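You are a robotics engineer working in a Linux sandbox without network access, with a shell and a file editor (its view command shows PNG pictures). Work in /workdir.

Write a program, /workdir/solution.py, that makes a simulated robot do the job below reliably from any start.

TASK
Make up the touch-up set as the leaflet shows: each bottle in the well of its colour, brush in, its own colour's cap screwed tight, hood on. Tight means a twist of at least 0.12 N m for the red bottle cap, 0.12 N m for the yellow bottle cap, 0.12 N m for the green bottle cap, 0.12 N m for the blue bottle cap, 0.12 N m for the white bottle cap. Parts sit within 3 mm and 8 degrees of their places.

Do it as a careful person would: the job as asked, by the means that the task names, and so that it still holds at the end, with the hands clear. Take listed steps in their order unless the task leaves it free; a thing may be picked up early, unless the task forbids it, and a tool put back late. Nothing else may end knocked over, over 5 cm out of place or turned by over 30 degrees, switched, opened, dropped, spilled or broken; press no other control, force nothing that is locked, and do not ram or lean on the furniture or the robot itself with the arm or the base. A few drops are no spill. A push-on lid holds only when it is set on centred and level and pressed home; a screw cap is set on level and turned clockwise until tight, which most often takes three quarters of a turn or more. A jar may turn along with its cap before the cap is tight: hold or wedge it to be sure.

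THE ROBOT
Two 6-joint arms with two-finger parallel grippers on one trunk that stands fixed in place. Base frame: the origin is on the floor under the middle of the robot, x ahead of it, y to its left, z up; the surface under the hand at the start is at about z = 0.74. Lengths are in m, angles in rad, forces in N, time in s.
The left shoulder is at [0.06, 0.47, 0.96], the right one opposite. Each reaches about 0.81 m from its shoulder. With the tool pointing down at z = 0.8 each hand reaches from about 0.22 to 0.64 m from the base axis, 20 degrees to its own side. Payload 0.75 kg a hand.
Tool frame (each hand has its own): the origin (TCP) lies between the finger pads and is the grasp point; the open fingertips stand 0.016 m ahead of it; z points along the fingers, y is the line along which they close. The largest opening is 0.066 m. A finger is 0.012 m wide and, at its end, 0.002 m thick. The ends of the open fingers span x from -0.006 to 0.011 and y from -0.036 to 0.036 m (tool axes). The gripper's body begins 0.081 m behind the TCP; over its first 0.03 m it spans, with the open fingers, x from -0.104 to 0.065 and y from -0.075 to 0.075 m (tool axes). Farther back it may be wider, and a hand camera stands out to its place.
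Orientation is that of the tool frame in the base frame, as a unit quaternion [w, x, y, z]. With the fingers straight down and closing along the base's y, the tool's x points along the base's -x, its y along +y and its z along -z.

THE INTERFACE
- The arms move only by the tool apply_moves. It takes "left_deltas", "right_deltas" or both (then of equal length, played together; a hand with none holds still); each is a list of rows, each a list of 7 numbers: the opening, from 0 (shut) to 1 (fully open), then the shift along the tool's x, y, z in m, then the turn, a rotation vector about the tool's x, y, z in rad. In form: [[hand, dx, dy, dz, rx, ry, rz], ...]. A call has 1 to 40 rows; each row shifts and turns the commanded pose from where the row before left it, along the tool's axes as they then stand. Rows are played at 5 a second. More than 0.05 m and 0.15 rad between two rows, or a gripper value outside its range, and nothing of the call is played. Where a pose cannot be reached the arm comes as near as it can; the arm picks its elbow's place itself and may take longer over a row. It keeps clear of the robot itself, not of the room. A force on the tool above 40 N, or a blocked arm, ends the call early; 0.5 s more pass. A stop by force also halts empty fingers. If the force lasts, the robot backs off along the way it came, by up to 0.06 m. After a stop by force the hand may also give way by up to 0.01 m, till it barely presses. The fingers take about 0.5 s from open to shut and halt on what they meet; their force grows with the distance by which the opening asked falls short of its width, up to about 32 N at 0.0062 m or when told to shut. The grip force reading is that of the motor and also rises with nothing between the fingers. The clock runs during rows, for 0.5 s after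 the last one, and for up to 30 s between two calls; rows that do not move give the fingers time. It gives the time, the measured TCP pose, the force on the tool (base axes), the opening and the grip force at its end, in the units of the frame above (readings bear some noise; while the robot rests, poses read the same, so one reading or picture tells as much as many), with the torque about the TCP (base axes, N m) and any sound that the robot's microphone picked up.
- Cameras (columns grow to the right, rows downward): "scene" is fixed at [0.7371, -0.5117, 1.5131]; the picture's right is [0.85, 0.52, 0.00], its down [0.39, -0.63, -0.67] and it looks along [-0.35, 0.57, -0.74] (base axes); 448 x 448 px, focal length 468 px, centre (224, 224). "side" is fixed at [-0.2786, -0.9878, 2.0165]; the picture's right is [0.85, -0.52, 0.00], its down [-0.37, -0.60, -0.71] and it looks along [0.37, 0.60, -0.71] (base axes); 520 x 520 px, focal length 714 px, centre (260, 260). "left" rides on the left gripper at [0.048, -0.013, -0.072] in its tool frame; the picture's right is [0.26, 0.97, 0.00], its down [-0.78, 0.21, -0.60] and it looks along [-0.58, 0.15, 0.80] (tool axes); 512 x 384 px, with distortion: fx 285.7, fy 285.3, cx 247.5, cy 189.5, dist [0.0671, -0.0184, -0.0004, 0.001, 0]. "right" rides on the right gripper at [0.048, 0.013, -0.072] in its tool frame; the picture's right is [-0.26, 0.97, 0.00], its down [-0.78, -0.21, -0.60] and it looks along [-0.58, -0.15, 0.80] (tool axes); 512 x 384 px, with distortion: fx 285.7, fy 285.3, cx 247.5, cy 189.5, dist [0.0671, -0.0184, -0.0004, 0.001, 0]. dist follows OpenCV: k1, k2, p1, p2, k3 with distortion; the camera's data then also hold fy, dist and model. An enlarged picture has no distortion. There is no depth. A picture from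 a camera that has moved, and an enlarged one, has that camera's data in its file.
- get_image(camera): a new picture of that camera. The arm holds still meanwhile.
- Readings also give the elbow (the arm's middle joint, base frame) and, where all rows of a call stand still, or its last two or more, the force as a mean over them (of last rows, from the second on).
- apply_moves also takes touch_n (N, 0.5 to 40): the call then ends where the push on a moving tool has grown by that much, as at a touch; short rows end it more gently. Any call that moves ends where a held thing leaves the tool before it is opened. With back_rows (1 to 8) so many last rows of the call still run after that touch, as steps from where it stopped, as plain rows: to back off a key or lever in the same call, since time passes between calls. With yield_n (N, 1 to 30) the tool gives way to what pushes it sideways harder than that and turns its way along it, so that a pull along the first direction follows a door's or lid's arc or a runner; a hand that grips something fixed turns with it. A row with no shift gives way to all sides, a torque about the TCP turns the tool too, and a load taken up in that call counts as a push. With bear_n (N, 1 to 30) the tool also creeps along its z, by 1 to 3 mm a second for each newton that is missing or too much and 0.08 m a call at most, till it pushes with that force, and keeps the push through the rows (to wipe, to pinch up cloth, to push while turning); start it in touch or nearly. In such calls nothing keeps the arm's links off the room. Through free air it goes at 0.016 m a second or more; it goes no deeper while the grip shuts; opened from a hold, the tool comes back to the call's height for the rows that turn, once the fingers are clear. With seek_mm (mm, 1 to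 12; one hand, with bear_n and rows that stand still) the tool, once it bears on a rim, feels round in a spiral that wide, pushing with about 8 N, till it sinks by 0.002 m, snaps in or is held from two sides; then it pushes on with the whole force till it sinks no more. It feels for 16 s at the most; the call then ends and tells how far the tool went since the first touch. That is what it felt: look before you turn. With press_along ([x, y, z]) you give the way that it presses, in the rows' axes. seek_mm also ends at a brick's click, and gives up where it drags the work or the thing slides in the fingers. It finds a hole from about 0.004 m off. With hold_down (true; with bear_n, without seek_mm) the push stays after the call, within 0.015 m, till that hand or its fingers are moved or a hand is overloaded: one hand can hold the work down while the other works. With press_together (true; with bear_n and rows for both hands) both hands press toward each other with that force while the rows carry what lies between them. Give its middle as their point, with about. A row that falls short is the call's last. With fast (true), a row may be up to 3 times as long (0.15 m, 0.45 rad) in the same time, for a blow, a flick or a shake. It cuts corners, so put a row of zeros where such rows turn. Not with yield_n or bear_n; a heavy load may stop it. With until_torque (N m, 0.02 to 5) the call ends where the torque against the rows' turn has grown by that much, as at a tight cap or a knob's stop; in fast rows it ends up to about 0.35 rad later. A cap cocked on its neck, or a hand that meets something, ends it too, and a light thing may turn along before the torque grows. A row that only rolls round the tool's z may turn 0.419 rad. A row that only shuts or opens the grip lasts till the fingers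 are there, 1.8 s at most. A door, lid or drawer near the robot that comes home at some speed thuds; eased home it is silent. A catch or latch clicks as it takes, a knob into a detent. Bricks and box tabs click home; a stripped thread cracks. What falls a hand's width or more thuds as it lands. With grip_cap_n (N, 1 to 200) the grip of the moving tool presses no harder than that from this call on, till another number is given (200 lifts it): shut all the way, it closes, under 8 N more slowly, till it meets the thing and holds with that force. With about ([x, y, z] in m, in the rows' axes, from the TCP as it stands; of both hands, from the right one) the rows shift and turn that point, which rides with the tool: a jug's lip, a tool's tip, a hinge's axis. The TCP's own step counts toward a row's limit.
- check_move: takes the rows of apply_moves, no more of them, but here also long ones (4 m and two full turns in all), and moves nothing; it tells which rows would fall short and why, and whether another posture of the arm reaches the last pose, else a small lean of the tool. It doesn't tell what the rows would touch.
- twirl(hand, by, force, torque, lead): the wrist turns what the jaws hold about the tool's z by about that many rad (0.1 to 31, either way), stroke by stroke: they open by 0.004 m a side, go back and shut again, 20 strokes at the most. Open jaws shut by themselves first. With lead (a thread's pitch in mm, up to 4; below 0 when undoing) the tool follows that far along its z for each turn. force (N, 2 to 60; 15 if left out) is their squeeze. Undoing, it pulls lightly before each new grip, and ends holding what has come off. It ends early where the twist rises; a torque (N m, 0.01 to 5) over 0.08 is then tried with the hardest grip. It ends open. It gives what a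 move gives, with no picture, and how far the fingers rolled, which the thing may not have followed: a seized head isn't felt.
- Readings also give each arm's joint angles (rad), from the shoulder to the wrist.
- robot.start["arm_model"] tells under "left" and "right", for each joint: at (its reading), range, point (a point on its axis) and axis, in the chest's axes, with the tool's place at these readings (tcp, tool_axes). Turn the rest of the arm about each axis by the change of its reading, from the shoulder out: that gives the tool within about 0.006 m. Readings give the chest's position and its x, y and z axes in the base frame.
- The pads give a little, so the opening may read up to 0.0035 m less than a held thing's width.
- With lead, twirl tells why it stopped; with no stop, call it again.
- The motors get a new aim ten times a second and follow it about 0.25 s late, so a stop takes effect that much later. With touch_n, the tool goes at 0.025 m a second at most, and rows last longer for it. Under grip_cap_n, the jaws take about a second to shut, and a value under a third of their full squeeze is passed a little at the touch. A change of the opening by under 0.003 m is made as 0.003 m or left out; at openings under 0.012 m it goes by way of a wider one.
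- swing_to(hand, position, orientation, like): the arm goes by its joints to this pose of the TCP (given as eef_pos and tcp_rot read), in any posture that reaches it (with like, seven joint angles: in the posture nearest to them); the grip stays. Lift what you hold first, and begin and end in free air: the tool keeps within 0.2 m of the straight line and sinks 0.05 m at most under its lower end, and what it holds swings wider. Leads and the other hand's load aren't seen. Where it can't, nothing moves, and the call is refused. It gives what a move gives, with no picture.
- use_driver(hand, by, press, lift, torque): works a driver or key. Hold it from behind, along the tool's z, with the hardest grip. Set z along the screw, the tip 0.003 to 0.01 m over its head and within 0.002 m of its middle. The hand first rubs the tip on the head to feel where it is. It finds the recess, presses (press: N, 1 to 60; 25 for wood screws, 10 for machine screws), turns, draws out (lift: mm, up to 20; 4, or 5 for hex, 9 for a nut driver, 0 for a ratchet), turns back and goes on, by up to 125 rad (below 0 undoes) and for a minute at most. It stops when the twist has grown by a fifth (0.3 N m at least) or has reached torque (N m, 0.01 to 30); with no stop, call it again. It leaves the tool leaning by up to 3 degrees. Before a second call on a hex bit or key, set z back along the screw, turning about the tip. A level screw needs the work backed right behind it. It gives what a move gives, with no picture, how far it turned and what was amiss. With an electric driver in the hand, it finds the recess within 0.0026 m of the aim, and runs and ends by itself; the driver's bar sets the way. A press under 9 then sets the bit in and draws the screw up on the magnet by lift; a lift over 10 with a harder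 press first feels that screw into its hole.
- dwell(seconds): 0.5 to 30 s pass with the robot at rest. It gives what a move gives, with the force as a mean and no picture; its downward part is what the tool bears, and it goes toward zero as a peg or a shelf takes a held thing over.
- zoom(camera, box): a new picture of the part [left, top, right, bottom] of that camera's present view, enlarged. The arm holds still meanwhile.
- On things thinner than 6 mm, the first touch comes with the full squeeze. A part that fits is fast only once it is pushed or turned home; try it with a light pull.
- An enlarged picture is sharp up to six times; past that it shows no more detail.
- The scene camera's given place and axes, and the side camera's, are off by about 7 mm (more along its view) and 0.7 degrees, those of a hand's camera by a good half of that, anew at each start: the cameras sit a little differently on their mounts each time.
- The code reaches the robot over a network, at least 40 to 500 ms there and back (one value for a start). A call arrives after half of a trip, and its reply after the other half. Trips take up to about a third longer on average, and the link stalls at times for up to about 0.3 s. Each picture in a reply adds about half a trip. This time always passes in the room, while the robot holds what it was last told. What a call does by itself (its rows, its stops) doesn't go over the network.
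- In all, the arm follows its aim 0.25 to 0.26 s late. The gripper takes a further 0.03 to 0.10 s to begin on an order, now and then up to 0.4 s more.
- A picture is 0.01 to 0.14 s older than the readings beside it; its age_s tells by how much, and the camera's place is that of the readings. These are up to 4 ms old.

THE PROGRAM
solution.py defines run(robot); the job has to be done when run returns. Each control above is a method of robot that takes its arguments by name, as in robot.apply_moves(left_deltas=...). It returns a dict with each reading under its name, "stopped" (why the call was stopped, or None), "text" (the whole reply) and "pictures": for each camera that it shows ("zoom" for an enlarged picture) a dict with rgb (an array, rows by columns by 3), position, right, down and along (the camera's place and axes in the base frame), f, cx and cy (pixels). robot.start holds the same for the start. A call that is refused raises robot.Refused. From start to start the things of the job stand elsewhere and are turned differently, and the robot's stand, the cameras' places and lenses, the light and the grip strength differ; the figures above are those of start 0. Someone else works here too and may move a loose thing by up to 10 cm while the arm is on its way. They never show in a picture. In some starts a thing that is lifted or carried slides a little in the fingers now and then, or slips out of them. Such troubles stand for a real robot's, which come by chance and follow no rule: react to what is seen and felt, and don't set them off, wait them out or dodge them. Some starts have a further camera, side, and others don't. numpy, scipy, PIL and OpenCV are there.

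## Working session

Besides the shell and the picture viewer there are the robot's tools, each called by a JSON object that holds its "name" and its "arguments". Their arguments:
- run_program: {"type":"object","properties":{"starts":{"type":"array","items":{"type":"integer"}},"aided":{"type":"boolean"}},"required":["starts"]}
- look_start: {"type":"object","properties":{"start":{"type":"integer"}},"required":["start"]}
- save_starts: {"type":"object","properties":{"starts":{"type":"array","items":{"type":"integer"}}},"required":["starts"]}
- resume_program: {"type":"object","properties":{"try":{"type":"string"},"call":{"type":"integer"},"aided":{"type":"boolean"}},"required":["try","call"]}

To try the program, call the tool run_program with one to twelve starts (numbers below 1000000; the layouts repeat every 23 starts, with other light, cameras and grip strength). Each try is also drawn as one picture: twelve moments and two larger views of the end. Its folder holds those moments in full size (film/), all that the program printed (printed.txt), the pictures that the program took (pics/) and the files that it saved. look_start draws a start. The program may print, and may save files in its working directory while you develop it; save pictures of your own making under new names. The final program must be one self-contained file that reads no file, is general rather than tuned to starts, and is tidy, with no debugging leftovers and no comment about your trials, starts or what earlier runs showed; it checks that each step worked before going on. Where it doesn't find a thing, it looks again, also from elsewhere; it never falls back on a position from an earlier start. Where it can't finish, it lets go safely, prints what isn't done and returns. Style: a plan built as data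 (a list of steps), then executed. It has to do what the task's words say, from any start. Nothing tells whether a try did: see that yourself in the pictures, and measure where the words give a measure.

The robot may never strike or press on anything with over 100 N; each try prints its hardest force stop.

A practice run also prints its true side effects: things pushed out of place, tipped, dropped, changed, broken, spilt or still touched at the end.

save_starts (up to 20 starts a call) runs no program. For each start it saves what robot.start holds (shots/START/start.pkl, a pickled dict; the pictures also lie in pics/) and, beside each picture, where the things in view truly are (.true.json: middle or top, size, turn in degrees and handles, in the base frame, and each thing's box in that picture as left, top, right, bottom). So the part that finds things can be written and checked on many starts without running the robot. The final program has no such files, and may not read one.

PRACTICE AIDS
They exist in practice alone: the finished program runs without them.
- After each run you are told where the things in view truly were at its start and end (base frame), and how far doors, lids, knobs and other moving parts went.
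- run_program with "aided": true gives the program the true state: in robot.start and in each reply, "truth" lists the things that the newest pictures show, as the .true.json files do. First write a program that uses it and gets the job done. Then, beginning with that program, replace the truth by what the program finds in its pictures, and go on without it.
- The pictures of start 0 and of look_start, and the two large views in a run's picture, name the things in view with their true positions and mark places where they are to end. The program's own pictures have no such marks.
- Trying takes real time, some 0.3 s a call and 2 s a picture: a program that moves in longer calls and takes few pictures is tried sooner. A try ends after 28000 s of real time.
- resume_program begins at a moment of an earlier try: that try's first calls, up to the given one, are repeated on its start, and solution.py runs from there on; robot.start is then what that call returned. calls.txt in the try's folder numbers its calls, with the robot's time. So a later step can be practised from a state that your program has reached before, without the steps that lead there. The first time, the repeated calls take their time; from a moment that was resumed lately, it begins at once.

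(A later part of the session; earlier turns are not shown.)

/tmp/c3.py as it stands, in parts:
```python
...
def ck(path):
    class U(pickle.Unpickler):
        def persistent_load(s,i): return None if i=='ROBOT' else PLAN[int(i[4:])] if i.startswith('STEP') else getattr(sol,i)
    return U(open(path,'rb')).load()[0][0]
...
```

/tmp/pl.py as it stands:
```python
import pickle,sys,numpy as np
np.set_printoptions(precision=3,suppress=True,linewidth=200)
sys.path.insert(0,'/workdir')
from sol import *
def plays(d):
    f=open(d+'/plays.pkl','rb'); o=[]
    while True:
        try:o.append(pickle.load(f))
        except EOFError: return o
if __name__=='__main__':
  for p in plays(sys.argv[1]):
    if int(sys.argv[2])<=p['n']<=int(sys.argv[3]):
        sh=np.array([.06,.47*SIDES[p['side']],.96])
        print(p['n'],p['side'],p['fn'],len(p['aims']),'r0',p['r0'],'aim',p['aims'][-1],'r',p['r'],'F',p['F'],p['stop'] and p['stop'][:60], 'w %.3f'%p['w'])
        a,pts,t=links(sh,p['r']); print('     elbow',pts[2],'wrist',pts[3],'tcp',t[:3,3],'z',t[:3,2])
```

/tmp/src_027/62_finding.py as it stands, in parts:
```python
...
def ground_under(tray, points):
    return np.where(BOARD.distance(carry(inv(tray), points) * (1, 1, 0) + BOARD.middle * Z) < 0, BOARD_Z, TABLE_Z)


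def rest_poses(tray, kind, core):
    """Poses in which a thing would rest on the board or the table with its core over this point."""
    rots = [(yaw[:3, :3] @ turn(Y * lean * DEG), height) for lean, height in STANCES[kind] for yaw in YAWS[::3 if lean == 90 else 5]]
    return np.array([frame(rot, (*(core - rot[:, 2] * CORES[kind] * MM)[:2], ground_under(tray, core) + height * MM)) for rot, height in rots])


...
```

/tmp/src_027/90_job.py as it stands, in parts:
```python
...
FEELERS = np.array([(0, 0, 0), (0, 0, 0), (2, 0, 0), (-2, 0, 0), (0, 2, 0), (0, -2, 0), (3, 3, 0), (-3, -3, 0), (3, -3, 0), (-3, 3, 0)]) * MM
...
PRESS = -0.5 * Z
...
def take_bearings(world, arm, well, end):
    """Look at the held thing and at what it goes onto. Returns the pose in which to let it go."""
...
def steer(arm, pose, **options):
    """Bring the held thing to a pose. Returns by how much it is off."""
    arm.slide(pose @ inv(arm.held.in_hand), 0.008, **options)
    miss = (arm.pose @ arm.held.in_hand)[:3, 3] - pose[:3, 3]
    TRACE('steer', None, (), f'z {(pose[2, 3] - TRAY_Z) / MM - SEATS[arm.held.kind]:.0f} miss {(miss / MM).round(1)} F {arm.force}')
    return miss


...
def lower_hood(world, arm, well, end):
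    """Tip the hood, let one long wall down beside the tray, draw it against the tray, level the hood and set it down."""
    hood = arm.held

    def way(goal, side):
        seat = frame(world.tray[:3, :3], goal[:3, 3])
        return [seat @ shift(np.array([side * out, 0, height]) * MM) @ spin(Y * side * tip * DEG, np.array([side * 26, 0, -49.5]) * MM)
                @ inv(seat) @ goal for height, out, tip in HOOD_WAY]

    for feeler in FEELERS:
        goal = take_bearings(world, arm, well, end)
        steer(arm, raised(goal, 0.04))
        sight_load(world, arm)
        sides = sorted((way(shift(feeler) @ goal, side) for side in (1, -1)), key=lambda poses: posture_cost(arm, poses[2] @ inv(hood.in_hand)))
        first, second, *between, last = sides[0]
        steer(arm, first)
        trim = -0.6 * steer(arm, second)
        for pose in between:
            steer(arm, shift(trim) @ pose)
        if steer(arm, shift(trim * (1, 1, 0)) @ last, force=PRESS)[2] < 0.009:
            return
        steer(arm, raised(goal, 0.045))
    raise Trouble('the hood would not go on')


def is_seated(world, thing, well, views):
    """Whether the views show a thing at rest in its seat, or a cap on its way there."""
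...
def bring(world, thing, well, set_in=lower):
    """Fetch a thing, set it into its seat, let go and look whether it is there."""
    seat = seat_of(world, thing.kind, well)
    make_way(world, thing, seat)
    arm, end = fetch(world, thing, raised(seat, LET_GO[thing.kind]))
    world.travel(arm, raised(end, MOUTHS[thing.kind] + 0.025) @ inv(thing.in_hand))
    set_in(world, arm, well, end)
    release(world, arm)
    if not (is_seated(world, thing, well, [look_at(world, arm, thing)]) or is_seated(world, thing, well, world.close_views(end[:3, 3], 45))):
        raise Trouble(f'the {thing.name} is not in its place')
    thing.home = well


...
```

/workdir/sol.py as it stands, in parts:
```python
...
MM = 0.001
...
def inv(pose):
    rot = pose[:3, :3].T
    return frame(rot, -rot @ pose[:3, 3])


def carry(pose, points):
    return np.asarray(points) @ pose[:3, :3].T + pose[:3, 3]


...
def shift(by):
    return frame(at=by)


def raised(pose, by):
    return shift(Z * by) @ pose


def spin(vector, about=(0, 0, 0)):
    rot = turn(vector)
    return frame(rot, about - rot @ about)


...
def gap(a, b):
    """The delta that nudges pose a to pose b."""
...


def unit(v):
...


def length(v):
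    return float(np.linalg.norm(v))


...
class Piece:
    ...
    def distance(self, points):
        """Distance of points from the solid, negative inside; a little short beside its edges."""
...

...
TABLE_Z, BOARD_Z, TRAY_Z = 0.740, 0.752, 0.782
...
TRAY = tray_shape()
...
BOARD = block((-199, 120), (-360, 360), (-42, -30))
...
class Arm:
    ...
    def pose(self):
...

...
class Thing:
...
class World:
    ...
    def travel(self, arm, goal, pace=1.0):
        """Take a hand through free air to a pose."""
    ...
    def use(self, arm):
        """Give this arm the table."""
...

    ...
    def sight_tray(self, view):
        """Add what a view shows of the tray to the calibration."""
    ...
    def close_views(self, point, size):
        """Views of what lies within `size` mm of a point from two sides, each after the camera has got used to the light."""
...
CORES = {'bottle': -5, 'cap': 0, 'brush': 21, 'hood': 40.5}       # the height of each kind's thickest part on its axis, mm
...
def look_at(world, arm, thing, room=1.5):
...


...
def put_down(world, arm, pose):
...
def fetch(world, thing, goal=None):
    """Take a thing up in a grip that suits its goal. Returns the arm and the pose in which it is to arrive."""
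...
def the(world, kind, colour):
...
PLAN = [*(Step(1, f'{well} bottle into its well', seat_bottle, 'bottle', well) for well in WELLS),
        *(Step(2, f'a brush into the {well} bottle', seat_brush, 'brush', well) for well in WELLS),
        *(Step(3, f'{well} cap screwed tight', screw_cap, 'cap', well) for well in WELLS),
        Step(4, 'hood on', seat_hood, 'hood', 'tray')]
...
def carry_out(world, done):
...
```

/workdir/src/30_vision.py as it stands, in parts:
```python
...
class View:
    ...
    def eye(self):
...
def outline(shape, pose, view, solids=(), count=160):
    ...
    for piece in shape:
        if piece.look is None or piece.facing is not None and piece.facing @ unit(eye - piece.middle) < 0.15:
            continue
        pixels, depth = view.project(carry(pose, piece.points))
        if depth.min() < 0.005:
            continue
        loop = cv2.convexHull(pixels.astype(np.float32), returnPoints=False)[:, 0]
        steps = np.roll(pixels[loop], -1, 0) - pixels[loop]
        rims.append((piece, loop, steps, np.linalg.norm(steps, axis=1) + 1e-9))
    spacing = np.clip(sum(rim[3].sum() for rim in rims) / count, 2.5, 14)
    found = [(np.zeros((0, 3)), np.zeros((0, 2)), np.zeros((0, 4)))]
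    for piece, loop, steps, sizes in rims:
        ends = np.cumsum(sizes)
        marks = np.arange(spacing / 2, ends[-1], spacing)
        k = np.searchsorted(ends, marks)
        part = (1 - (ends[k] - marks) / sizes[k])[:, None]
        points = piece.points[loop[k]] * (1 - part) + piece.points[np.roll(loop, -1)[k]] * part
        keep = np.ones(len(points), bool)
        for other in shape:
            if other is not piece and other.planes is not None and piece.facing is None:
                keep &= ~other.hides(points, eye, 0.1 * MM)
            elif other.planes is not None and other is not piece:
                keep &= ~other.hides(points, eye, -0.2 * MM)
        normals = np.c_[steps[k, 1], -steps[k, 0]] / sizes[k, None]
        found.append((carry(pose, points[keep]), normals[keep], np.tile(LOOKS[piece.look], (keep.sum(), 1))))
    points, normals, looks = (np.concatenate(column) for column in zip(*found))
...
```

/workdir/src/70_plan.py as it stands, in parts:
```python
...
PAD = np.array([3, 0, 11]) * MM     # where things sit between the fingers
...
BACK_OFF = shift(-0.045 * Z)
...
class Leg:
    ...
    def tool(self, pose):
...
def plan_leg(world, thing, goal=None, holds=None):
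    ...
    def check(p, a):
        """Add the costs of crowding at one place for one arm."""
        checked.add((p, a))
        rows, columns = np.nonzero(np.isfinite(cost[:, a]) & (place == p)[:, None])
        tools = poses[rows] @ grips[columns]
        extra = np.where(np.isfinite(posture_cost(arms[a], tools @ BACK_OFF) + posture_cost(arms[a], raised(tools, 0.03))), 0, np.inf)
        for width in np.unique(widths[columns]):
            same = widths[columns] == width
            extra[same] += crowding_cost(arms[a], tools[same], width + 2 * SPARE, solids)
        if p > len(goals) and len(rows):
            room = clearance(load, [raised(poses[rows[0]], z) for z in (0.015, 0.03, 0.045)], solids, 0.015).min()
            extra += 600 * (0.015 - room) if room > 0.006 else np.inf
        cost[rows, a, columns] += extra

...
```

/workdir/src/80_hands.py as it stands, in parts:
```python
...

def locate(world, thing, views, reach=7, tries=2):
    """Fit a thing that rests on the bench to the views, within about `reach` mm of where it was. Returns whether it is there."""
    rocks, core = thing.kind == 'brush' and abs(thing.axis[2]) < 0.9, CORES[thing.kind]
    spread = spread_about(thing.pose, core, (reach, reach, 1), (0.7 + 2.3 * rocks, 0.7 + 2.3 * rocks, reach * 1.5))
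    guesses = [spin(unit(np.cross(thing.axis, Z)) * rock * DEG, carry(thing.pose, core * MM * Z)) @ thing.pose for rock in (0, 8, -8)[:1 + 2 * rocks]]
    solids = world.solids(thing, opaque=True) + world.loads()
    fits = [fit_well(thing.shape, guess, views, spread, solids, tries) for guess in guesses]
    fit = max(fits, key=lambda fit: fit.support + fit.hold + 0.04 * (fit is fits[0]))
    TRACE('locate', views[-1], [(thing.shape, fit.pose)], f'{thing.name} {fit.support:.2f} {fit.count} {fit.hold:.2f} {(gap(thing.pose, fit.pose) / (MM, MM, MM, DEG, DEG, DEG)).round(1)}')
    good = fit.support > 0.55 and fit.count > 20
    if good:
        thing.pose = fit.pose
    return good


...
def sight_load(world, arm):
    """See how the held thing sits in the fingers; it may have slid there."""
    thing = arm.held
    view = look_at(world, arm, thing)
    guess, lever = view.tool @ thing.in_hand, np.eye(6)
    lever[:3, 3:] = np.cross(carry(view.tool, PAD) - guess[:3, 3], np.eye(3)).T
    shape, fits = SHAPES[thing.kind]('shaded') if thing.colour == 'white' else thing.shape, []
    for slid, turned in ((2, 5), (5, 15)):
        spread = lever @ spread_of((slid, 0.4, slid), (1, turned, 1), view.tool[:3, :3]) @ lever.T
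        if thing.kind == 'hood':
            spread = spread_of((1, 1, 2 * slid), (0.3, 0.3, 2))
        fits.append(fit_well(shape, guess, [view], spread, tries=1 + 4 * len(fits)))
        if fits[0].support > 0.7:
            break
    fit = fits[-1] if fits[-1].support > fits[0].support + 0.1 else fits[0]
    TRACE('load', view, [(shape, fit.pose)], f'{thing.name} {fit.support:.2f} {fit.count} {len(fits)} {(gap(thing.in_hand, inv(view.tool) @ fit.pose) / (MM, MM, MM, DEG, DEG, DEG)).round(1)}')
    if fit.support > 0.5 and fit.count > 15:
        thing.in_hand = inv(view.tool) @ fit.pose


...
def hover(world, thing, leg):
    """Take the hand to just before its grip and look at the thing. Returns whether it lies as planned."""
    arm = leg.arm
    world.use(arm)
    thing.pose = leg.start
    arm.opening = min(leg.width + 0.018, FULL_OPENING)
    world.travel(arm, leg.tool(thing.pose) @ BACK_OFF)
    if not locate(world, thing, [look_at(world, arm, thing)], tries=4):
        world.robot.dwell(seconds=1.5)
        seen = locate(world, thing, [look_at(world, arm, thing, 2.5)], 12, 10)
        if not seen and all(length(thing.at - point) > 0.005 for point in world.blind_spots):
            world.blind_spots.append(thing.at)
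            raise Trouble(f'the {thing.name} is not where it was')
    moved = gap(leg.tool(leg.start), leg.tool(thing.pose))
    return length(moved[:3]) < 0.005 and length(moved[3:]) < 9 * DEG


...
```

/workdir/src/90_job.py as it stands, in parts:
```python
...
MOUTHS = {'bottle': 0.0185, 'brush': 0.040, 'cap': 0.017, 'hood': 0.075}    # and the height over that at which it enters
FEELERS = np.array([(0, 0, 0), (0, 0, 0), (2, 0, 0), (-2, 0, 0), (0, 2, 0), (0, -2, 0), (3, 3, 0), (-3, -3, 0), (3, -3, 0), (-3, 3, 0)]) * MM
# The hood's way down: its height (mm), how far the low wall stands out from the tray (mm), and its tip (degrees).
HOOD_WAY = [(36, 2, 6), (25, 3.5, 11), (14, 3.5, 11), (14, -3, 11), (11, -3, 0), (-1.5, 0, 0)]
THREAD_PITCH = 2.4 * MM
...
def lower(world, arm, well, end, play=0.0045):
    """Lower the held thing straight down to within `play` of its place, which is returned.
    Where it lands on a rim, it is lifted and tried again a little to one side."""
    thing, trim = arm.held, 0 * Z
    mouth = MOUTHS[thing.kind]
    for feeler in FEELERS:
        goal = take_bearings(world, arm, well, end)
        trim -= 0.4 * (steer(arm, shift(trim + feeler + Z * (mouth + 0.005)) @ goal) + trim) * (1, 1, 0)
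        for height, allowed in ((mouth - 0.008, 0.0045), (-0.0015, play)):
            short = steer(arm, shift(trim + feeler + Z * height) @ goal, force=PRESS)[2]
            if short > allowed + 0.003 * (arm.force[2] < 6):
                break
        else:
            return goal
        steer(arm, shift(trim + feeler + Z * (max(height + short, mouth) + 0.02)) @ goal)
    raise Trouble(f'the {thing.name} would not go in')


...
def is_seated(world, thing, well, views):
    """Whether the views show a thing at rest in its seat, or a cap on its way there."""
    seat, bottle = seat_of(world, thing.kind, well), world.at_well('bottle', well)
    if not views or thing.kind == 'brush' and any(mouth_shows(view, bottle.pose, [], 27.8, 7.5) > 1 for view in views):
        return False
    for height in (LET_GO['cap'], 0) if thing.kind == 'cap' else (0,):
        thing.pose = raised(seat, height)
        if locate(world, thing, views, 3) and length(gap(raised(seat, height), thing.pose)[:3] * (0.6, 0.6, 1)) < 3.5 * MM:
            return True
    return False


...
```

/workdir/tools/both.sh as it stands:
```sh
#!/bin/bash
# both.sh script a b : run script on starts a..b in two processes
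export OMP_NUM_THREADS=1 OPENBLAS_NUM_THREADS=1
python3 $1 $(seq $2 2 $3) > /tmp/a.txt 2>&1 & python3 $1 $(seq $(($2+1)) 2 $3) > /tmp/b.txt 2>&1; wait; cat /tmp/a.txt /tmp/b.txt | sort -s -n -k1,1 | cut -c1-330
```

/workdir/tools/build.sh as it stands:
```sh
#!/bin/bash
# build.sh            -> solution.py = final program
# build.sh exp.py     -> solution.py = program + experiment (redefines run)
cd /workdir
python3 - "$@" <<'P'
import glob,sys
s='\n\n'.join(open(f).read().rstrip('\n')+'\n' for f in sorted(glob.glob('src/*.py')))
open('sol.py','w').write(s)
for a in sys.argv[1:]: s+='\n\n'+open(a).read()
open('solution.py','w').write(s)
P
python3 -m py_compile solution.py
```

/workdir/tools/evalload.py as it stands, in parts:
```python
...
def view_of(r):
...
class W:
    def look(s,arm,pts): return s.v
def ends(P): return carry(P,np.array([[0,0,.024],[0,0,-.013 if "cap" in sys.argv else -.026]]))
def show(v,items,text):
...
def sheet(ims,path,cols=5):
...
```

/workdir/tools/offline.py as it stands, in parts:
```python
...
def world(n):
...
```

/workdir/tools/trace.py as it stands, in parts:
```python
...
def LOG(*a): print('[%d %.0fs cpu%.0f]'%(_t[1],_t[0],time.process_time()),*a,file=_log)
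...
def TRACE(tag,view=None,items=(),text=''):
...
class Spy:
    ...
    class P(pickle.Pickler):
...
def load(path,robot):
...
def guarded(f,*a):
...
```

```bash
cd /workdir && cat tools/loads.py; cat tools/evalload.py; df -h /workdir /tmp
```

```text
import sys,re,numpy as np
for f in sys.argv[1:]:
    for l in open(f):
        m=re.search(r'pic (\d+) (load|locate) ([a-z ]+) ([\d.]+) (\d+) ([\d.]+) \[(.*?)\] \| (.*)',l)
        if m:
            d=np.array(m[7].split(),float)
            if np.linalg.norm(d[:3])>(3.5 if m[2]=='load' else 5) or np.linalg.norm(d[3:])>(5 if m[2]=='load' else 9) or float(m[4])<.7: print(f.split('/')[1],l.strip()[:170])
import sys; sys.path.insert(0,'/tmp')
from c3 import *
S=pickle.load(open('/tmp/set27.pkl','rb'))
def view_of(r):
    v=View({**r['pic'],'rgb':cv2.imread(r['file'])[:,:,::-1]}); v.tool=r['tool']; v.pose=v.tool@r['mount']; v.screens=[(p,v.tool) for p in finger_shape(r['w'])]; return v
def ref_of(r):
    T=r['true'].copy(); ok=length(r['dif']-r['gauge'])<.004
    T[:3,3]-=r['dif'] if ok else r['gauge']
    return T
class W:
    def look(s,arm,pts): return s.v
def ends(P): return carry(P,np.array([[0,0,.024],[0,0,-.013 if "cap" in sys.argv else -.026]]))
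def show(v,items,text):
    im=np.clip(v.rgb,0,255).astype(np.uint8)[:,:,::-1].copy()
    for k,(shape,pose) in enumerate(items):
        for u in v.project(outline(shape,pose,v,(),200)[0])[0]: cv2.circle(im,tuple((u*16).astype(int)),12,((255,0,255),(0,255,0),(0,0,255))[k],-1,cv2.LINE_AA,4)
    cv2.putText(im,text,(3,14),0,.5,(0,0,0),3); cv2.putText(im,text,(3,14),0,.5,(0,255,255),1); return im
def sheet(ims,path,cols=5):
    ims=ims+[ims[0]*0]*(-len(ims)%cols); cv2.imwrite(path,np.vstack([np.hstack(ims[i:i+cols]) for i in range(0,len(ims),cols)]))
def trial(kind,part,N=4):
    R=[r for r in S if r['tag']=='load' and r['kind']==kind and r["true"][2,2]>(.99 if kind=="brush" else .9995) and (not os.environ.get("COL") or r["col"]==os.environ["COL"])][part::2]; errs=[]; ims=[]
    for r in R:
        dice=np.random.default_rng(r['n']); v=view_of(r); ref=ref_of(r); w=W(); w.v=v
        ref=REFS.get((r['d'],r['n']),ref)
        pad=carry(v.tool,PAD); e=[]
        for k in range(N):
            slid=(k==N-1)*5.5*MM
            g=shift(Z*slid+v.tool[:3,:3]@(dice.normal(size=3)*(1.3,.3,1.3)*MM))@spin(v.tool[:3,1]*(dice.normal()*2+(k==1)*dice.choice([-7,7]))*DEG,pad)@ref
            class A: pass
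            a=A(); a.pose=v.tool; a.held=Thing(kind,r['col'],g,inv(v.tool)@g); sol.sight_load(w,a); P=v.tool@a.held.in_hand
            d=ends(P)-ends(ref); e.append((length(d[1,:2])/MM,abs(d[0,2])/MM))
            if e[-1][0]>4 and len(ims)<10 and sum(x[0]>4 for x in e)==1: ims.append(show(v,[(a.held.shape,P),(a.held.shape,ref)],f"{r['d'][-3:]} {r['n']} {k} {e[-1][0]:.1f}"))
        errs.append(e)
    return np.array(errs),ims
REFS=pickle.load(open('/tmp/refs.pkl','rb'))
if __name__=='__main__':
    import multiprocessing as mp
    if len(sys.argv)>2: exec(open(sys.argv[2]).read(),sol.__dict__)
    with mp.Pool(2) as p: res=p.starmap(trial,[(sys.argv[1],0),(sys.argv[1],1)])
    E=np.concatenate([r[0] for r in res]); ims=res[0][1]+res[1][1]
    for name,e in (('plain',E[:,:-1].reshape(-1,2)),('slid',E[:,-1])): print(name,len(e),'tip xy',np.percentile(e[:,0],[50,75,90,97,100]).round(1),'>4:',(e[:,0]>4).sum(),'z',np.percentile(e[:,1],[50,90,100]).round(1))
    if ims: sheet(ims[:15],'/tmp/m.png')
Filesystem      Size  Used Avail Use% Mounted on
/dev/vda        252G  7.2G   74G   9% /
/dev/vda        252G  7.2G   74G   9% /
```

```bash
cd /workdir && python3 tools/mkset.py /tmp/set28.pkl runs/028_start* && cat > /tmp/h1.py <<'P'
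import sys; sys.path.insert(0,'/workdir/tools')
from evalload import *
S=S+pickle.load(open('/tmp/set28.pkl','rb'))
R=[r for r in S if r['kind']=='hood' and r['tag']=='load']
print(len(R))
ims=[]
for r in R[::5][:11]+[r for r in R if r['d'].endswith('250')][2:3]:
    v=view_of(r); ims.append(show(v,[],r['d'][-3:]))
sheet(ims,'/tmp/m.png',4)
P
python3 /tmp/h1.py
```

```text
51
```

View /tmp/m.png

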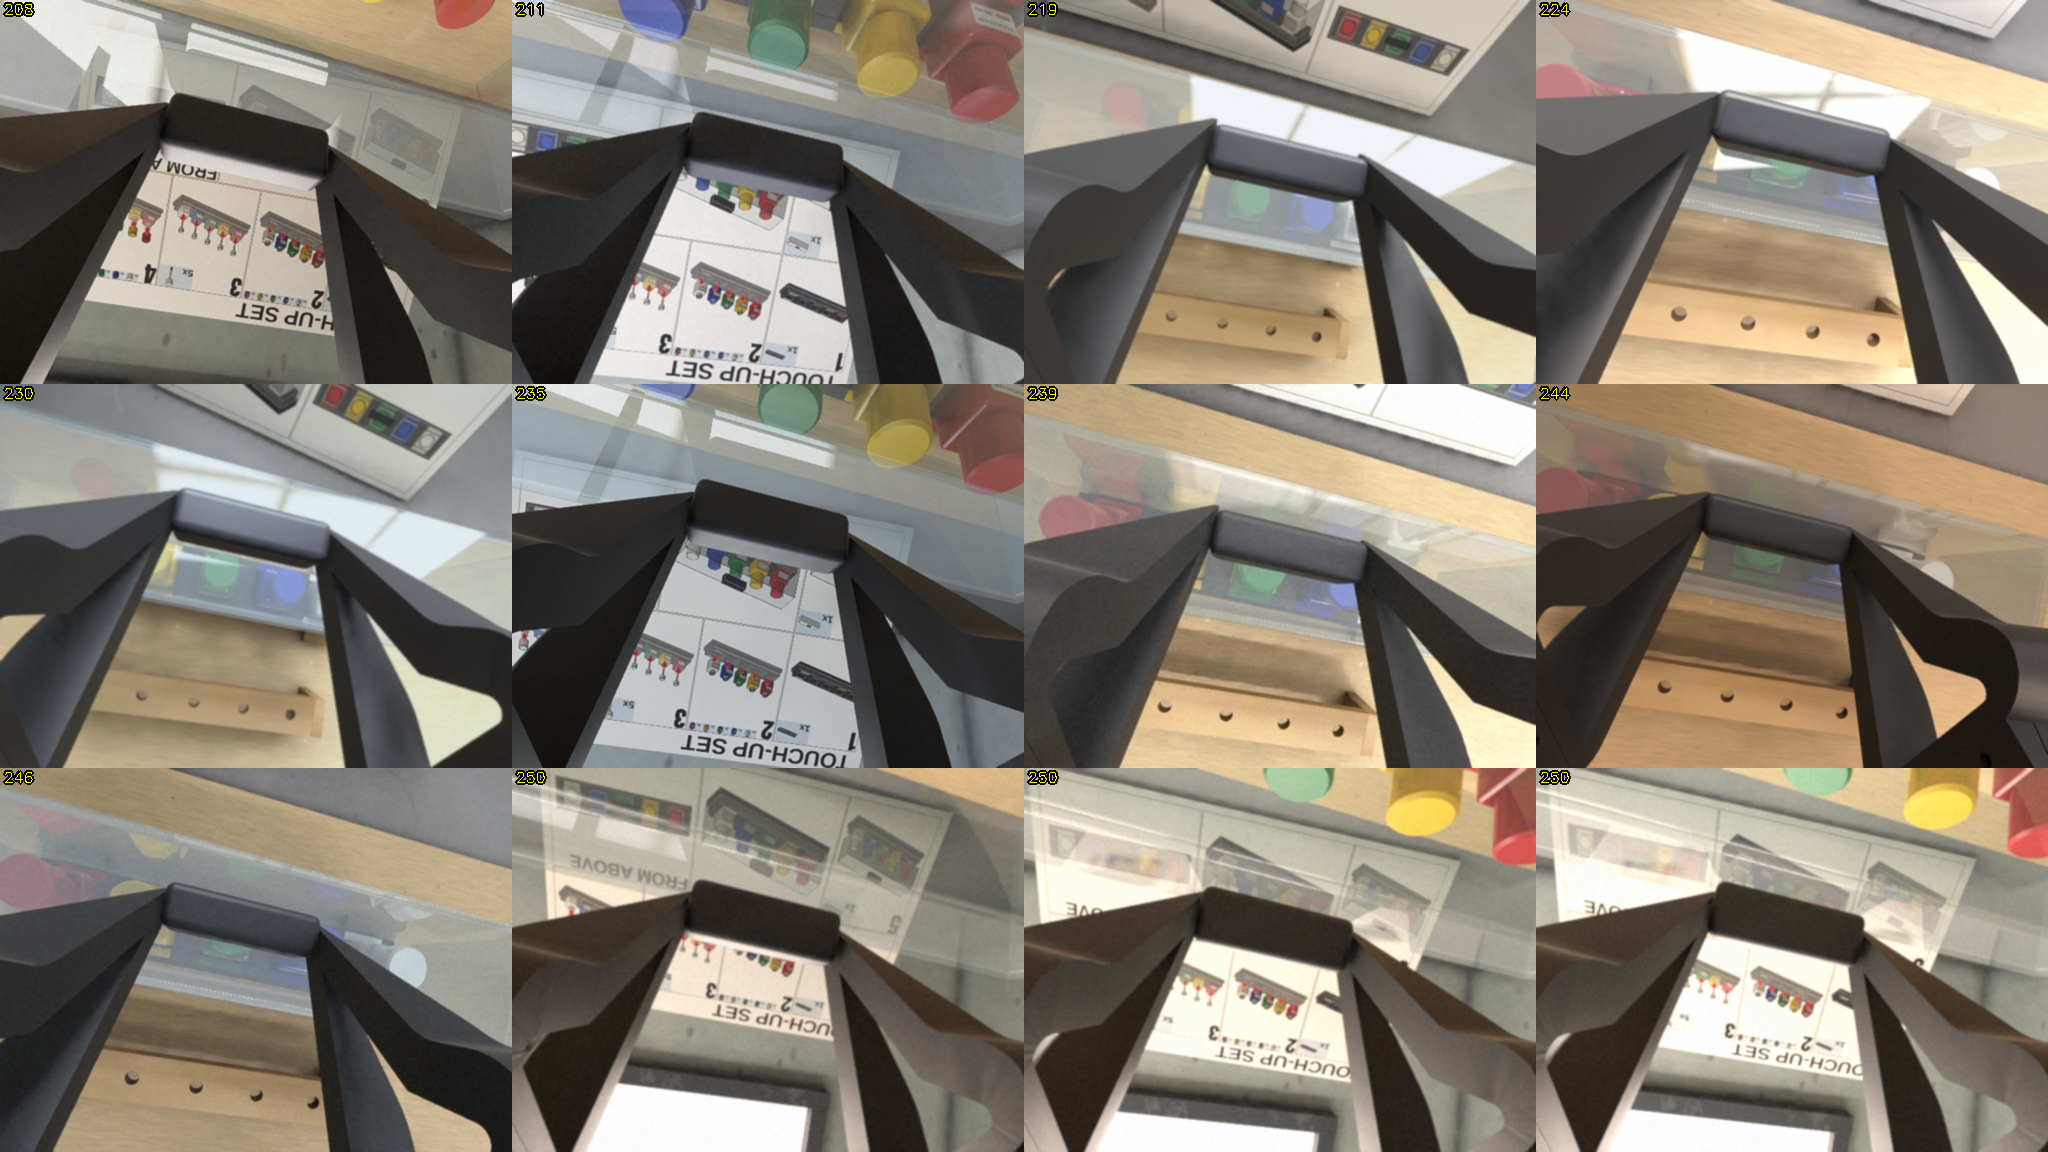

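```bash
cd /workdir && cp -r src /tmp/src_028 && python3 - <<'P'
def sub(p,old,new):
    s=open(p).read(); assert s.count(old)==1,(p,old,s.count(old)); open(p,'w').write(s.replace(old,new))
# perspective-correct rim points
sub('src/30_vision.py',"""        rims.append((piece, loop, steps, np.linalg.norm(steps, axis=1) + 1e-9))
""","""        rims.append((piece, loop, steps, np.linalg.norm(steps, axis=1) + 1e-9, depth))
""")
sub('src/30_vision.py',"""    for piece, loop, steps, sizes in rims:
""","""    for piece, loop, steps, sizes, depth in rims:
""")
sub('src/30_vision.py',"""        part = (1 - (ends[k] - marks) / sizes[k])[:, None]
        points = piece.points[loop[k]] * (1 - part) + piece.points[np.roll(loop, -1)[k]] * part
""","""        a, b, left = loop[k], np.roll(loop, -1)[k], (ends[k] - marks) / sizes[k]
        part = (left * depth[b] / (left * depth[b] + (1 - left) * depth[a]))[:, None]
        points = piece.points[a] * part + piece.points[b] * (1 - part)
""")
sub('src/80_hands.py','''def locate(world, thing, views, reach=7, tries=2):
    """Fit a thing that rests on the bench to the views, within about `reach` mm of where it was. Returns whether it is there."""
''','''def locate(world, thing, views, reach=7, tries=2, rise=1):
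    """Fit a thing at rest to the views, within about `reach` mm beside and `rise` mm over or under where it was.
    Returns whether it is there."""
''')
sub('src/80_hands.py',"(reach, reach, 1), (0.7","(reach, reach, rise), (0.7")
sub('src/80_hands.py',"""    good = fit.support > 0.55 and fit.count > 20
""","""    good = fit.support > 0.55 and fit.count > 20 and (thing.kind != 'hood' or fit.hold > 0.52)
""")
sub('src/80_hands.py',"""    guess, lever = view.tool @ thing.in_hand, np.eye(6)
    lever[:3, 3:] = np.cross(carry(view.tool, PAD) - guess[:3, 3], np.eye(3)).T
""","""    guess, pad, lever = view.tool @ thing.in_hand, carry(view.tool, PAD), np.eye(6)
    lever[:3, 3:] = np.cross(pad - guess[:3, 3], np.eye(3)).T
""")
sub('src/80_hands.py',"""    TRACE('load', view,""","""    if thing.kind == 'hood':                    # its handle doesn't show how far off it is: take the least slide that looks the same
        ray = pad - view.eye
        weights = ray * (9, 9, 1)
        fit.pose = shift(-ray * (weights @ gap(guess, fit.pose)[:3]) / (weights @ ray)) @ fit.pose
    TRACE('load', view,""")
sub('src/80_hands.py',"""    world.travel(arm, leg.tool(thing.pose) @ BACK_OFF)
    if not locate(""","""    world.travel(arm, leg.tool(thing.pose) @ BACK_OFF)
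    if thing.kind == 'hood':                    # once it is held, it veils the tray
        world.sight_tray(world.look(arm))
    if not locate(""")
sub('src/90_job.py',"""        if locate(world, thing, views, 3) and length(gap(raised(seat, height), thing.pose)[:3] * (0.6, 0.6, 1)) < 3.5 * MM:
            return True
""","""        seen = locate(world, thing, views, 3, *(8, 9) * (thing.kind == 'hood'))
        if seen and length(gap(raised(seat, height), thing.pose)[:3] * (0.6, 0.6, 1)) < 3.5 * MM:
            return True
""")
sub('src/90_job.py',"(2, 0, 0), (-2, 0, 0), (0, 2, 0), (0, -2, 0), (3, 3","(0, 2, 0), (0, -2, 0), (2, 0, 0), (-2, 0, 0), (3, 3")
sub('src/90_job.py',"(14, -3, 11), (11, -3, 0)","(14, -5, 11), (11, -5, 0)")
sub('src/90_job.py',"""    for feeler in FEELERS:
        goal = take_bearings(world, arm, well, end)
        steer(arm, raised(goal, 0.04))""","""    for feeler in FEELERS[:4]:
        goal = take_bearings(world, arm, well, end)
        steer(arm, raised(goal, 0.04))""")
sub('src/62_finding.py',"""    return np.where(BOARD.distance(carry(inv(tray), points) * (1, 1, 0) + BOARD.middle * Z) < 0, BOARD_Z, TABLE_Z)
""","""    flat = carry(inv(tray), points) * (1, 1, 0)
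    return np.select([top.distance(flat + top.middle * Z) < 0 for top in (TRAY[0], BOARD)], (TRAY_Z, BOARD_Z), TABLE_Z)
""")
sub('src/62_finding.py',"would rest on the board or the table with","would rest on the tray, the board or the table with")
sub('src/70_plan.py',"""        if p > len(goals) and len(rows):
""","""        if 0 < p <= len(goals):                 # with its camera underneath, a hand doesn't see the seat
            extra += 8 * np.maximum(-tools[:, 2, 0] - 0.3, 0)
        if p > len(goals) and len(rows):
""")
P
tools/build.sh tools/trace.py; cat > /tmp/h2.py <<'P'
import sys; sys.path.insert(0,'/workdir/tools')
from evalload import *
S=S+pickle.load(open('/tmp/set28.pkl','rb'))
out=[]; sol.TRACE=lambda tag,v=None,i=(),t='': out.append(t)
# in-hand
R=[r for r in S if r['kind']=='hood' and r['tag']=='load' and r['true'][2,2]>.9995]
for r in R[int(sys.argv[1])::2]:
    v=view_of(r); ref=r['true']@spin(Z*np.pi/2); ref[:3,3]-=r['dif'] if length(r['dif']-r['gauge'])<.005 else r['gauge']; w=W(); w.v=v; dice=np.random.default_rng(r['n']); e=[]
    for k in range(3):
        g=shift(Z*(k==2)*6*MM+dice.normal(size=3)*(1,.3,1)*MM)@ref
        class A: pass
        a=A(); a.pose=v.tool; a.held=Thing('hood','dark',g,inv(v.tool)@g); sol.sight_load(w,a); P=v.tool@a.held.in_hand
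        e.append(((P[:3,3]-ref[:3,3])/MM).round(1)[[0,2]].tolist())
    print(r['d'][-3:],r['n'],'ray',unit(carry(v.tool,PAD)-v.eye).round(2),e)
# seated
for r in [r for r in S if r['kind']=='hood' and r['tag']=='locate' and r['true'][2,3]>.81 and r['true'][2,2]>.99][int(sys.argv[1])::2]:
    v=view_of(r); w=ck(f"{r['d']}/ck/{r['ck']:04d}.pkl"); h=[t for t in w.things if t.kind=='hood'][0]
    for a in w.arms.values(): a.held=None
    out.clear(); print(r['d'][-3:],r['n'],r['true'][2,3],sol.is_seated(w,h,'tray',[v]),out)
P
(python3 /tmp/h2.py 0 > /tmp/a.txt & python3 /tmp/h2.py 1 > /tmp/b.txt; wait; sort /tmp/a.txt /tmp/b.txt | grep -v ray;  sort /tmp/a.txt /tmp/b.txt | grep ray)
```

```text
208 693 0.813 True ['hood 0.71 127 0.59 [ 0.1 -0.5  0.1  0.   0.   0.1]']
209 642 0.813 True ['hood 1.00 121 1.00 [ 1.3  0.6  0.3 -0.  -0.  -0.2]']
211 688 0.813 True ['hood 0.99 120 0.97 [ 0.2 -1.  -0.   0.  -0.   0.5]']
214 550 0.813 True ['hood 1.00 112 1.00 [-0.1  1.6 -0.8 -0.  -0.1  0.3]']
217 579 0.813 True ['hood 0.80 119 0.72 [-0.6 -0.5  0.4  0.   0.  -0.2]']
219 760 0.813 True ['hood 1.00 114 1.00 [-0.1 -0.7  0.2  0.  -0.1 -0. ]']
220 555 0.813 True ['hood 1.00 129 0.99 [-1.9 -2.   0.1  0.1  0.  -0.1]']
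224 728 0.813 True ['hood 1.00 126 1.00 [-0.1  0.7  0.  -0.   0.  -0.1]']
228 646 0.813 True ['hood 0.85 128 0.79 [ 0.2 -0.8  0.3  0.1  0.  -0. ]']
229 645 0.813 True ['hood 1.00 127 0.99 [-0.2 -1.2 -0.3  0.   0.  -0.1]']
230 588 0.813 True ['hood 1.00 113 1.00 [ 1.2 -2.  -0.1 -0.  -0.   0.3]']
233 557 0.813 True ['hood 1.00 123 1.00 [-0.2 -0.2 -0.3  0.  -0.1 -0.2]']
235 652 0.813 True ['hood 0.74 124 0.63 [-0.  -0.9  0.3 -0.  -0.   0.5]']
238 614 0.813 True ['hood 1.00 115 1.00 [-0.3  2.  -0.2 -0.  -0.   0.4]']
239 586 0.813 True ['hood 0.98 110 0.92 [ 1.  -0.8  0.4  0.   0.   0.1]']
241 684 0.831 False ['hood 0.86 101 0.48 [ 3.5 -0.6  4.3 -0.  -0.1 -0.8]']
244 577 0.813 True ['hood 0.99 106 0.94 [ 0.6 -1.6  0.5 -0.  -0.1  0.1]']
245 580 0.813 True ['hood 1.00 121 1.00 [ 1.  -1.1 -0.3  0.  -0.1  0.1]']
246 592 0.813 True ['hood 1.00 115 1.00 [-0.7  2.1  0.2 -0.  -0.   0. ]']
247 633 0.813 False ['hood 0.50 91 0.50 [-0.6 -1.  -3.6  0.  -0.  -0.4]']
249 600 0.813 True ['hood 1.00 121 1.00 [ 0.1  1.3 -0.3  0.1 -0.  -0.1]']
250 626 0.813 True ['hood 0.77 121 0.70 [-0.4 -0.  -0.3  0.  -0.   0.3]']
208 681 ray [ 0.84  0.1  -0.53] [[-1.5, 1.2], [0.9, -0.6], [-0.1, 0.1]]
208 684 ray [ 0.84  0.1  -0.53] [[2.6, -1.2], [-0.9, 0.5], [1.5, -0.3]]
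209 630 ray [ 0.48 -0.08 -0.87] [[0.9, -2.2], [0.2, -0.9], [-1.1, 1.4]]
209 633 ray [ 0.48 -0.08 -0.87] [[-0.9, 1.1], [0.2, -0.8], [-0.7, 0.9]]
211 676 ray [ 0.85  0.13 -0.52] [[-0.2, 0.9], [-2.1, 2.7], [0.7, 0.4]]
211 679 ray [ 0.85  0.12 -0.51] [[1.2, -0.1], [-0.3, 0.9], [1.1, -0.0]]
214 538 ray [ 0.11 -0.14 -0.98] [[0.9, 0.3], [1.1, -0.6], [0.4, 6.1]]
214 541 ray [ 0.11 -0.14 -0.98] [[0.5, 2.1], [0.7, 0.9], [0.5, 3.6]]
217 567 ray [ 0.96  0.15 -0.25] [[-0.2, 0.1], [2.2, -0.7], [-1.3, 0.5]]
217 570 ray [ 0.96  0.14 -0.25] [[-1.0, 0.7], [-1.3, 0.9], [-0.3, 0.4]]
219 748 ray [ 0.26 -0.17 -0.95] [[0.8, 0.1], [0.5, 1.2], [-0.4, 4.5]]
219 751 ray [ 0.27 -0.18 -0.95] [[0.7, 0.2], [-0.1, 2.9], [-0.5, 4.6]]
220 543 ray [ 0.9   0.15 -0.42] [[-0.5, 0.8], [0.6, 0.3], [-1.1, 1.1]]
220 546 ray [ 0.9   0.15 -0.42] [[-0.0, 0.5], [0.0, 0.5], [0.1, 0.5]]
224 716 ray [ 0.19 -0.14 -0.97] [[1.0, 1.6], [0.7, 3.0], [-0.2, 7.5]]
224 719 ray [ 0.2  -0.15 -0.97] [[1.4, -0.5], [1.0, 0.8], [-0.3, 7.3]]
228 634 ray [ 0.95  0.14 -0.27] [[-0.5, 0.8], [0.1, 0.5], [-0.6, 0.9]]
228 637 ray [ 0.95  0.15 -0.27] [[-0.2, 0.4], [0.1, 0.3], [-1.2, 0.7]]
229 633 ray [ 0.42 -0.14 -0.9 ] [[-1.5, -1.8], [0.8, 0.9], [0.4, 6.2]]
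229 636 ray [ 0.42 -0.14 -0.89] [[-1.3, 4.9], [1.6, -1.0], [-0.2, 2.8]]
230 576 ray [ 0.29 -0.13 -0.95] [[0.6, -1.4], [-0.3, 1.5], [-0.7, 3.1]]
230 579 ray [ 0.29 -0.12 -0.95] [[0.6, 1.5], [0.5, 1.6], [-0.0, 3.5]]
233 545 ray [ 0.67  0.17 -0.72] [[0.8, -0.9], [0.7, -0.8], [-0.4, 0.7]]
233 548 ray [ 0.67  0.16 -0.72] [[-0.2, 0.7], [-0.3, 0.7], [0.2, 0.3]]
235 640 ray [ 0.84  0.13 -0.53] [[0.7, -0.5], [-0.1, 0.1], [-2.3, 1.7]]
235 643 ray [ 0.84  0.13 -0.53] [[0.3, -0.2], [0.1, -0.0], [-0.6, 0.4]]
238 602 ray [ 0.18 -0.15 -0.97] [[1.0, -0.0], [1.0, 0.1], [-0.0, 5.8]]
238 605 ray [ 0.18 -0.15 -0.97] [[1.1, -0.5], [0.9, 0.7], [0.2, 4.9]]
239 563 ray [ 0.13 -0.18 -0.98] [[0.8, 1.6], [1.1, -0.1], [0.5, 4.2]]
239 566 ray [ 0.12 -0.18 -0.98] [[0.8, 3.7], [1.1, 2.2], [0.7, 5.6]]
241 672 ray [ 0.13 -0.15 -0.98] [[1.5, -2.1], [1.3, -1.4], [0.6, 4.3]]
241 675 ray [ 0.13 -0.16 -0.98] [[0.5, -1.4], [-2.3, 0.3], [0.1, 1.6]]
244 565 ray [ 0.15 -0.09 -0.98] [[0.9, 1.4], [0.9, 1.3], [0.3, 5.1]]
244 568 ray [ 0.15 -0.09 -0.98] [[1.1, 0.0], [1.0, 0.5], [0.3, 5.1]]
245 555 ray [ 0.48 -0.17 -0.86] [[1.1, -1.9], [-0.6, 1.0], [-0.1, 0.2]]
245 568 ray [ 0.76  0.08 -0.64] [[0.2, -0.2], [0.1, -0.1], [-0.5, 0.3]]
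245 571 ray [ 0.76  0.08 -0.64] [[-1.1, 0.8], [0.1, -0.2], [-0.6, 0.5]]
246 580 ray [ 0.11 -0.08 -0.99] [[0.9, 2.2], [1.2, 0.4], [0.5, 6.2]]
246 583 ray [ 0.11 -0.09 -0.99] [[1.4, -1.5], [1.0, 1.4], [0.4, 6.3]]
247 621 ray [-0.02 -0.13 -0.99] [[0.9, 1.0], [-0.9, -3.8], [0.9, 4.7]]
247 624 ray [-0.03 -0.13 -0.99] [[-0.2, -3.3], [-0.2, -3.1], [-0.1, 3.6]]
249 588 ray [ 0.84  0.13 -0.53] [[-1.0, 0.7], [-0.6, 0.5], [1.5, -0.8]]
249 591 ray [ 0.84  0.13 -0.53] [[0.5, -0.2], [0.3, -0.1], [-1.8, 1.3]]
250 592 ray [ 0.96  0.13 -0.25] [[-1.2, 1.0], [-0.7, 0.7], [-0.6, 0.6]]
250 595 ray [ 0.96  0.13 -0.24] [[0.9, -0.3], [-1.4, 0.5], [2.0, -0.7]]
```

```bash
cd /workdir && python3 - <<'P'
def sub(p,old,new):
    s=open(p).read(); assert s.count(old)==1,(p,old,s.count(old)); open(p,'w').write(s.replace(old,new))
sub('src/90_job.py',"""    if not (is_seated(world, thing, well, [look_at(world, arm, thing)]) or is_seated(world, thing, well, world.close_views(end[:3, 3], 45))):
        raise Trouble""","""    plain = thing.kind != 'hood' and is_seated(world, thing, well, [look_at(world, arm, thing)])
    if not plain and not is_seated(world, thing, well, world.close_views(carry(end, CORES[thing.kind] * MM * Z), 45)):
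        raise Trouble""")
sub('src/90_job.py',"force=PRESS)[2] < 0.009:","force=PRESS)[2] < 0.0115:")
P
tools/build.sh tools/trace.py; cat /tmp/p2.py; cat tools/offline.py
```

```text
import sys; sys.path.insert(0,'/workdir/tools')
from recs import *
out=[]; sol.TRACE=lambda tag,v=None,i=(),t='': out.append(t)
def found(s):
    w,true,hand,fixed,zooms=setup(s); w.unexplored=[]; w.things=[Thing(*a) for a in pickle.load(open(f'/tmp/found{s}.pkl','rb'))]
    for t in w.things:
        if t.kind=='bottle':
            tt=[o for o in true if o.name==t.name][0]
            if t.axis[2]>.5: t.pose=max(t.pose@YAWS[::6],key=lambda p:p[:3,1]@tt.pose[:3,1])
        if t.kind=='cap' and t.axis[2]<-.5: t.pose=t.pose@spin(X*np.pi)
    return w
if __name__=='__main__':
  for s in map(int,sys.argv[1:]):
    w=found(s); line=[]; t0=time.time()
    for kind in ('bottle','brush','cap','hood'):
        for k in (2,1,3,0,4)[:1 if kind=='hood' else 5]:
            c=COLOURS[k]; goal=seat_of(w,kind,c)
            t=[t for t in w.things if t.kind==kind and t.home is None and (kind in('brush','hood') or t.colour==c)][0]; out.clear()
            try: leg=plan_leg(w,t,goal); o=out[-1].split(); cost=float(o[len(t.name.split())]); n=out[-1].count('|')+1; line.append(f'{n}' if cost<18*n else f'{n}({cost:.0f})')
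            except Trouble as e: line.append(f'!!{t.name}{(carry(inv(w.tray),t.at)/MM).round()}')
            t.pose=goal; t.home=c
            if kind=='cap':
                try: a,g=plan_strokes(w,t); line[-1]+=f'/{len(g)}'
                except Trouble: line[-1]+='/!!'
        line.append('|')
    print(s,f'L{s%23} {time.time()-t0:.0f}s',' '.join(line))
# offline world from saved shots (truth), for planner checks
import pickle,json,glob,sys,time,os
sys.path.insert(0,'/workdir')
import sol; from sol import *
np.set_printoptions(precision=3,suppress=True,linewidth=200)
OFF={}
def tpose(t): return frame(Rotation.from_euler('ZX',[t['yaw'],t['tilt']],degrees=True).as_matrix(),t['centre'])
def truth(n):
    out=[]
    for s in (n%23,n%23+23):
      for f in sorted(glob.glob(f'/workdir/shots/{s}/pics/*.true.json')):
        d=json.load(open(f)); L=d if isinstance(d,list) else [v for v in d.values() if isinstance(v,list)][0]
        for t in L:
            n_=t['name']; kind='bottle' if 'touch-up bottle' in n_ else 'cap' if 'bottle cap' in n_ else 'brush' if 'brush insert' in n_ else 'hood' if 'hood' in n_ else None
            if kind is None: continue
            P=tpose(t)
            if kind=='hood': P=P@spin(Z*np.pi/2)
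            col=n_.split()[0] if kind in('bottle','cap') else 'dark' if kind=='hood' else 'white'
            if not any(o.kind==kind and (length(o.at-P[:3,3])<.012 or kind!='brush' and o.colour==col) for o in out): out.append(Thing(kind,col,P))
    return out
class Fake:
    def __init__(s,n): s.start=pickle.load(open(f'/workdir/shots/{n}/start.pkl','rb'))
def tray_of(n):
    h=[t for t in truth(n) if t.kind=='hood'][0]
    if n%23==15: return shift((.535,.13,TRAY_Z))
    if n%23 in (4,19): h.pose=shift((0,-.05,0))@h.pose
    return shift((.485+.05*round((h.at[0]-.57)/.05),.03+.05*round((h.at[1]-.03)/.05),TRAY_Z))
def world(n):
    w=World(Fake(n)); w.things=truth(n); w.calibration.tray=tray_of(n); return w
```

```bash
cd /workdir && sed -i "s/line.append(f'{n}' if cost<18\*n else f'{n}({cost:.0f})')/line.append((f'{n}' if cost<18*n else f'{n}({cost:.0f})')+'u'*bool(leg.last and leg.tool(leg.end)[2,0]<-.4))/" /tmp/p2.py && tools/both.sh /tmp/p2.py 100 122
```

```text
100 L8 18s 1 1 1 2 1 | 2(40) 1(18) 2 1(22) 1(27) | 1/16 1/16 1/24 1/18 2/28 | 1 |
101 L9 16s 1 1 1(21) 1(19)u 1 | 2(39) 1(20) 1(20) 1(18) 2 | 1/17 1/16 1/25 1/18 2/28 | 1 |
102 L10 13s 1 1 1 2 1 | 2 1(22) 1 1(19) 2(39) | 1/17 1/15 1/22 1/17 1/28 | 1 |
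103 L11 22s 1 2 1 2 1 | 2 1(19) 2 1(22) 2(40) | 1/17 1/15 1/24 1/21 2/28 | 1 |
104 L12 10s 1 1 1 2 1 | 1 2(42) 1 1(19) 1(19) | 1/17 1/16 1/22 1/19 1/28 | 1 |
105 L13 15s 1 1 1 1(19)u 1 | 1(24) 1(20) 1(18) 1(24) 2(39) | 1/17 1/16 1/28 1/21 2/28 | 1 |
106 L14 9s 1 1 1 2 1 | 1(26) 1(24) 1(20) 2 1(22) | 1/17 1/15 1/25 1/19 2/28 | 1 |
107 L15 8s 1 2 1 1(24)u 1 | 2 1(18) 1(25) 1(19) 1(23) | 1/20 2/17 2/28 1/9 2/28 | 2 |
108 L16 9s 1 1(20)u 1 2 1 | 2(47) 1(20) 1(22) 1(22) 1(21) | 1/16 1/16 1/23 1/18 2/28 | 1 |
109 L17 19s 1 1 1(18) 2 1 | 1(23) 2 1 2(39) 2 | 1/16 1/15 1/23 1/19 1/28 | 1 |
110 L18 25s 1 1 1 1u 1 | 2 1(18) 2 1(19) 2 | 1/17 1/15 1/25 1/19 1u/28 | 1 |
111 L19 15s 1 2 2 2 1(19) | 2(46) 1 1 1(21) 2(39) | 1/17 1/16 1/20 1/18 2/28 | 1 |
112 L20 13s 1 1 1 2 1 | 1(22) 1(18) 2 1 2 | 1/17 1/16 1/22 1/18 1/28 | 1 |
113 L21 19s 1 1 1 1 1 | 1(19) 1(18) 2(41) 1(23) 2 | 1/17 1/16 1/22 1/18 2/28 | 1 |
114 L22 15s 1 1(23) 1 2 1 | 2 2(38) 2 2(41) 2 | 1/13 1/10 2/13 1/8 1/14 | 1 |
115 L0 23s 1 1 1 2 1 | 1(29) 2 1(20) 2 2(67) | 1/17 1/15 1/22 1/20 2/28 | 1 |
116 L1 21s 1 1 1 1u 1 | 1 2 1(23)u 2 2 | 1/21 1/17 2/28 1/16 2/28 | 1 |
117 L2 8s 1 2 1 2 1 | 1(22) 2 1(20) 1(23) 1 | 1/13 1/14 2/15 1/14 2/21 | 1 |
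118 L3 17s 1 1 1 1 1 | 2 1(26) 1(26) 1(26) 2 | 1/28 1/23 2/28 1/13 1/28 | 1 |
119 L4 19s 1 1 1 1 1 | 1(18) 1 1(21) 2 2(42) | 1/16 1/16 1/23 1/19 2/28 | 1 |
120 L5 28s 1 1 1 1 1 | 2 2 2(37) 2 2(110) | 1/21 1/12 1/28 1/9 2/28 | 1 |
121 L6 10s 2 2 2 2 1 | 2(37) 1(22) 2 2(43) 2 | 1/8 1/10 1/13 1/13 2/13 | 1(29) |
122 L7 18s 1 1 1 2 1 | 1 1(18) 2 2(43) 2 | 1/17 1/16 1/24 1/19 2/28 | 1 |
```

```bash
cd /workdir && ls runs/028_start241/ck | tail -3; sed -n 660,666p runs/028_start241/calls.txt; cat > /tmp/e20.py <<'P'
def exp(robot):
    global lower_hood
    world,done=load('/workdir/runs/028_start241/ck/0663.pkl',robot)
    hood=the(world,'hood','dark'); orig=hood.pose.copy(); real=lower_hood
    def riding(world,arm,well,end):
        global lower_hood
        lower_hood=real
        goal=take_bearings(world,arm,well,end)
        steer(arm,shift((0.003,0,0.03))@goal); steer(arm,shift((0.003,0,0.016))@goal,force=PRESS)
    lower_hood=riding
    carry_out(world,done)
    for k in range(3):
        hood=the(world,'hood','dark'); LOG('CYCLE',k)
        put_down(world,*fetch(world,hood,orig))
        done.discard(PLAN[-1]); carry_out(world,done)
    world.use(None)
def run(robot): _G['start']=None; guarded(exp,robot)
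P
tools/build.sh tools/trace.py /tmp/e20.py
```

```text
0540.pkl
0594.pkl
0663.pkl
660 1431.3 s apply_moves
661 1432.4 s apply_moves
662 1433.4 s swing_to
663 1435.0 s apply_moves
664 1439.7 s apply_moves
665 1445.7 s apply_moves
666 1446.0 s zoom
```

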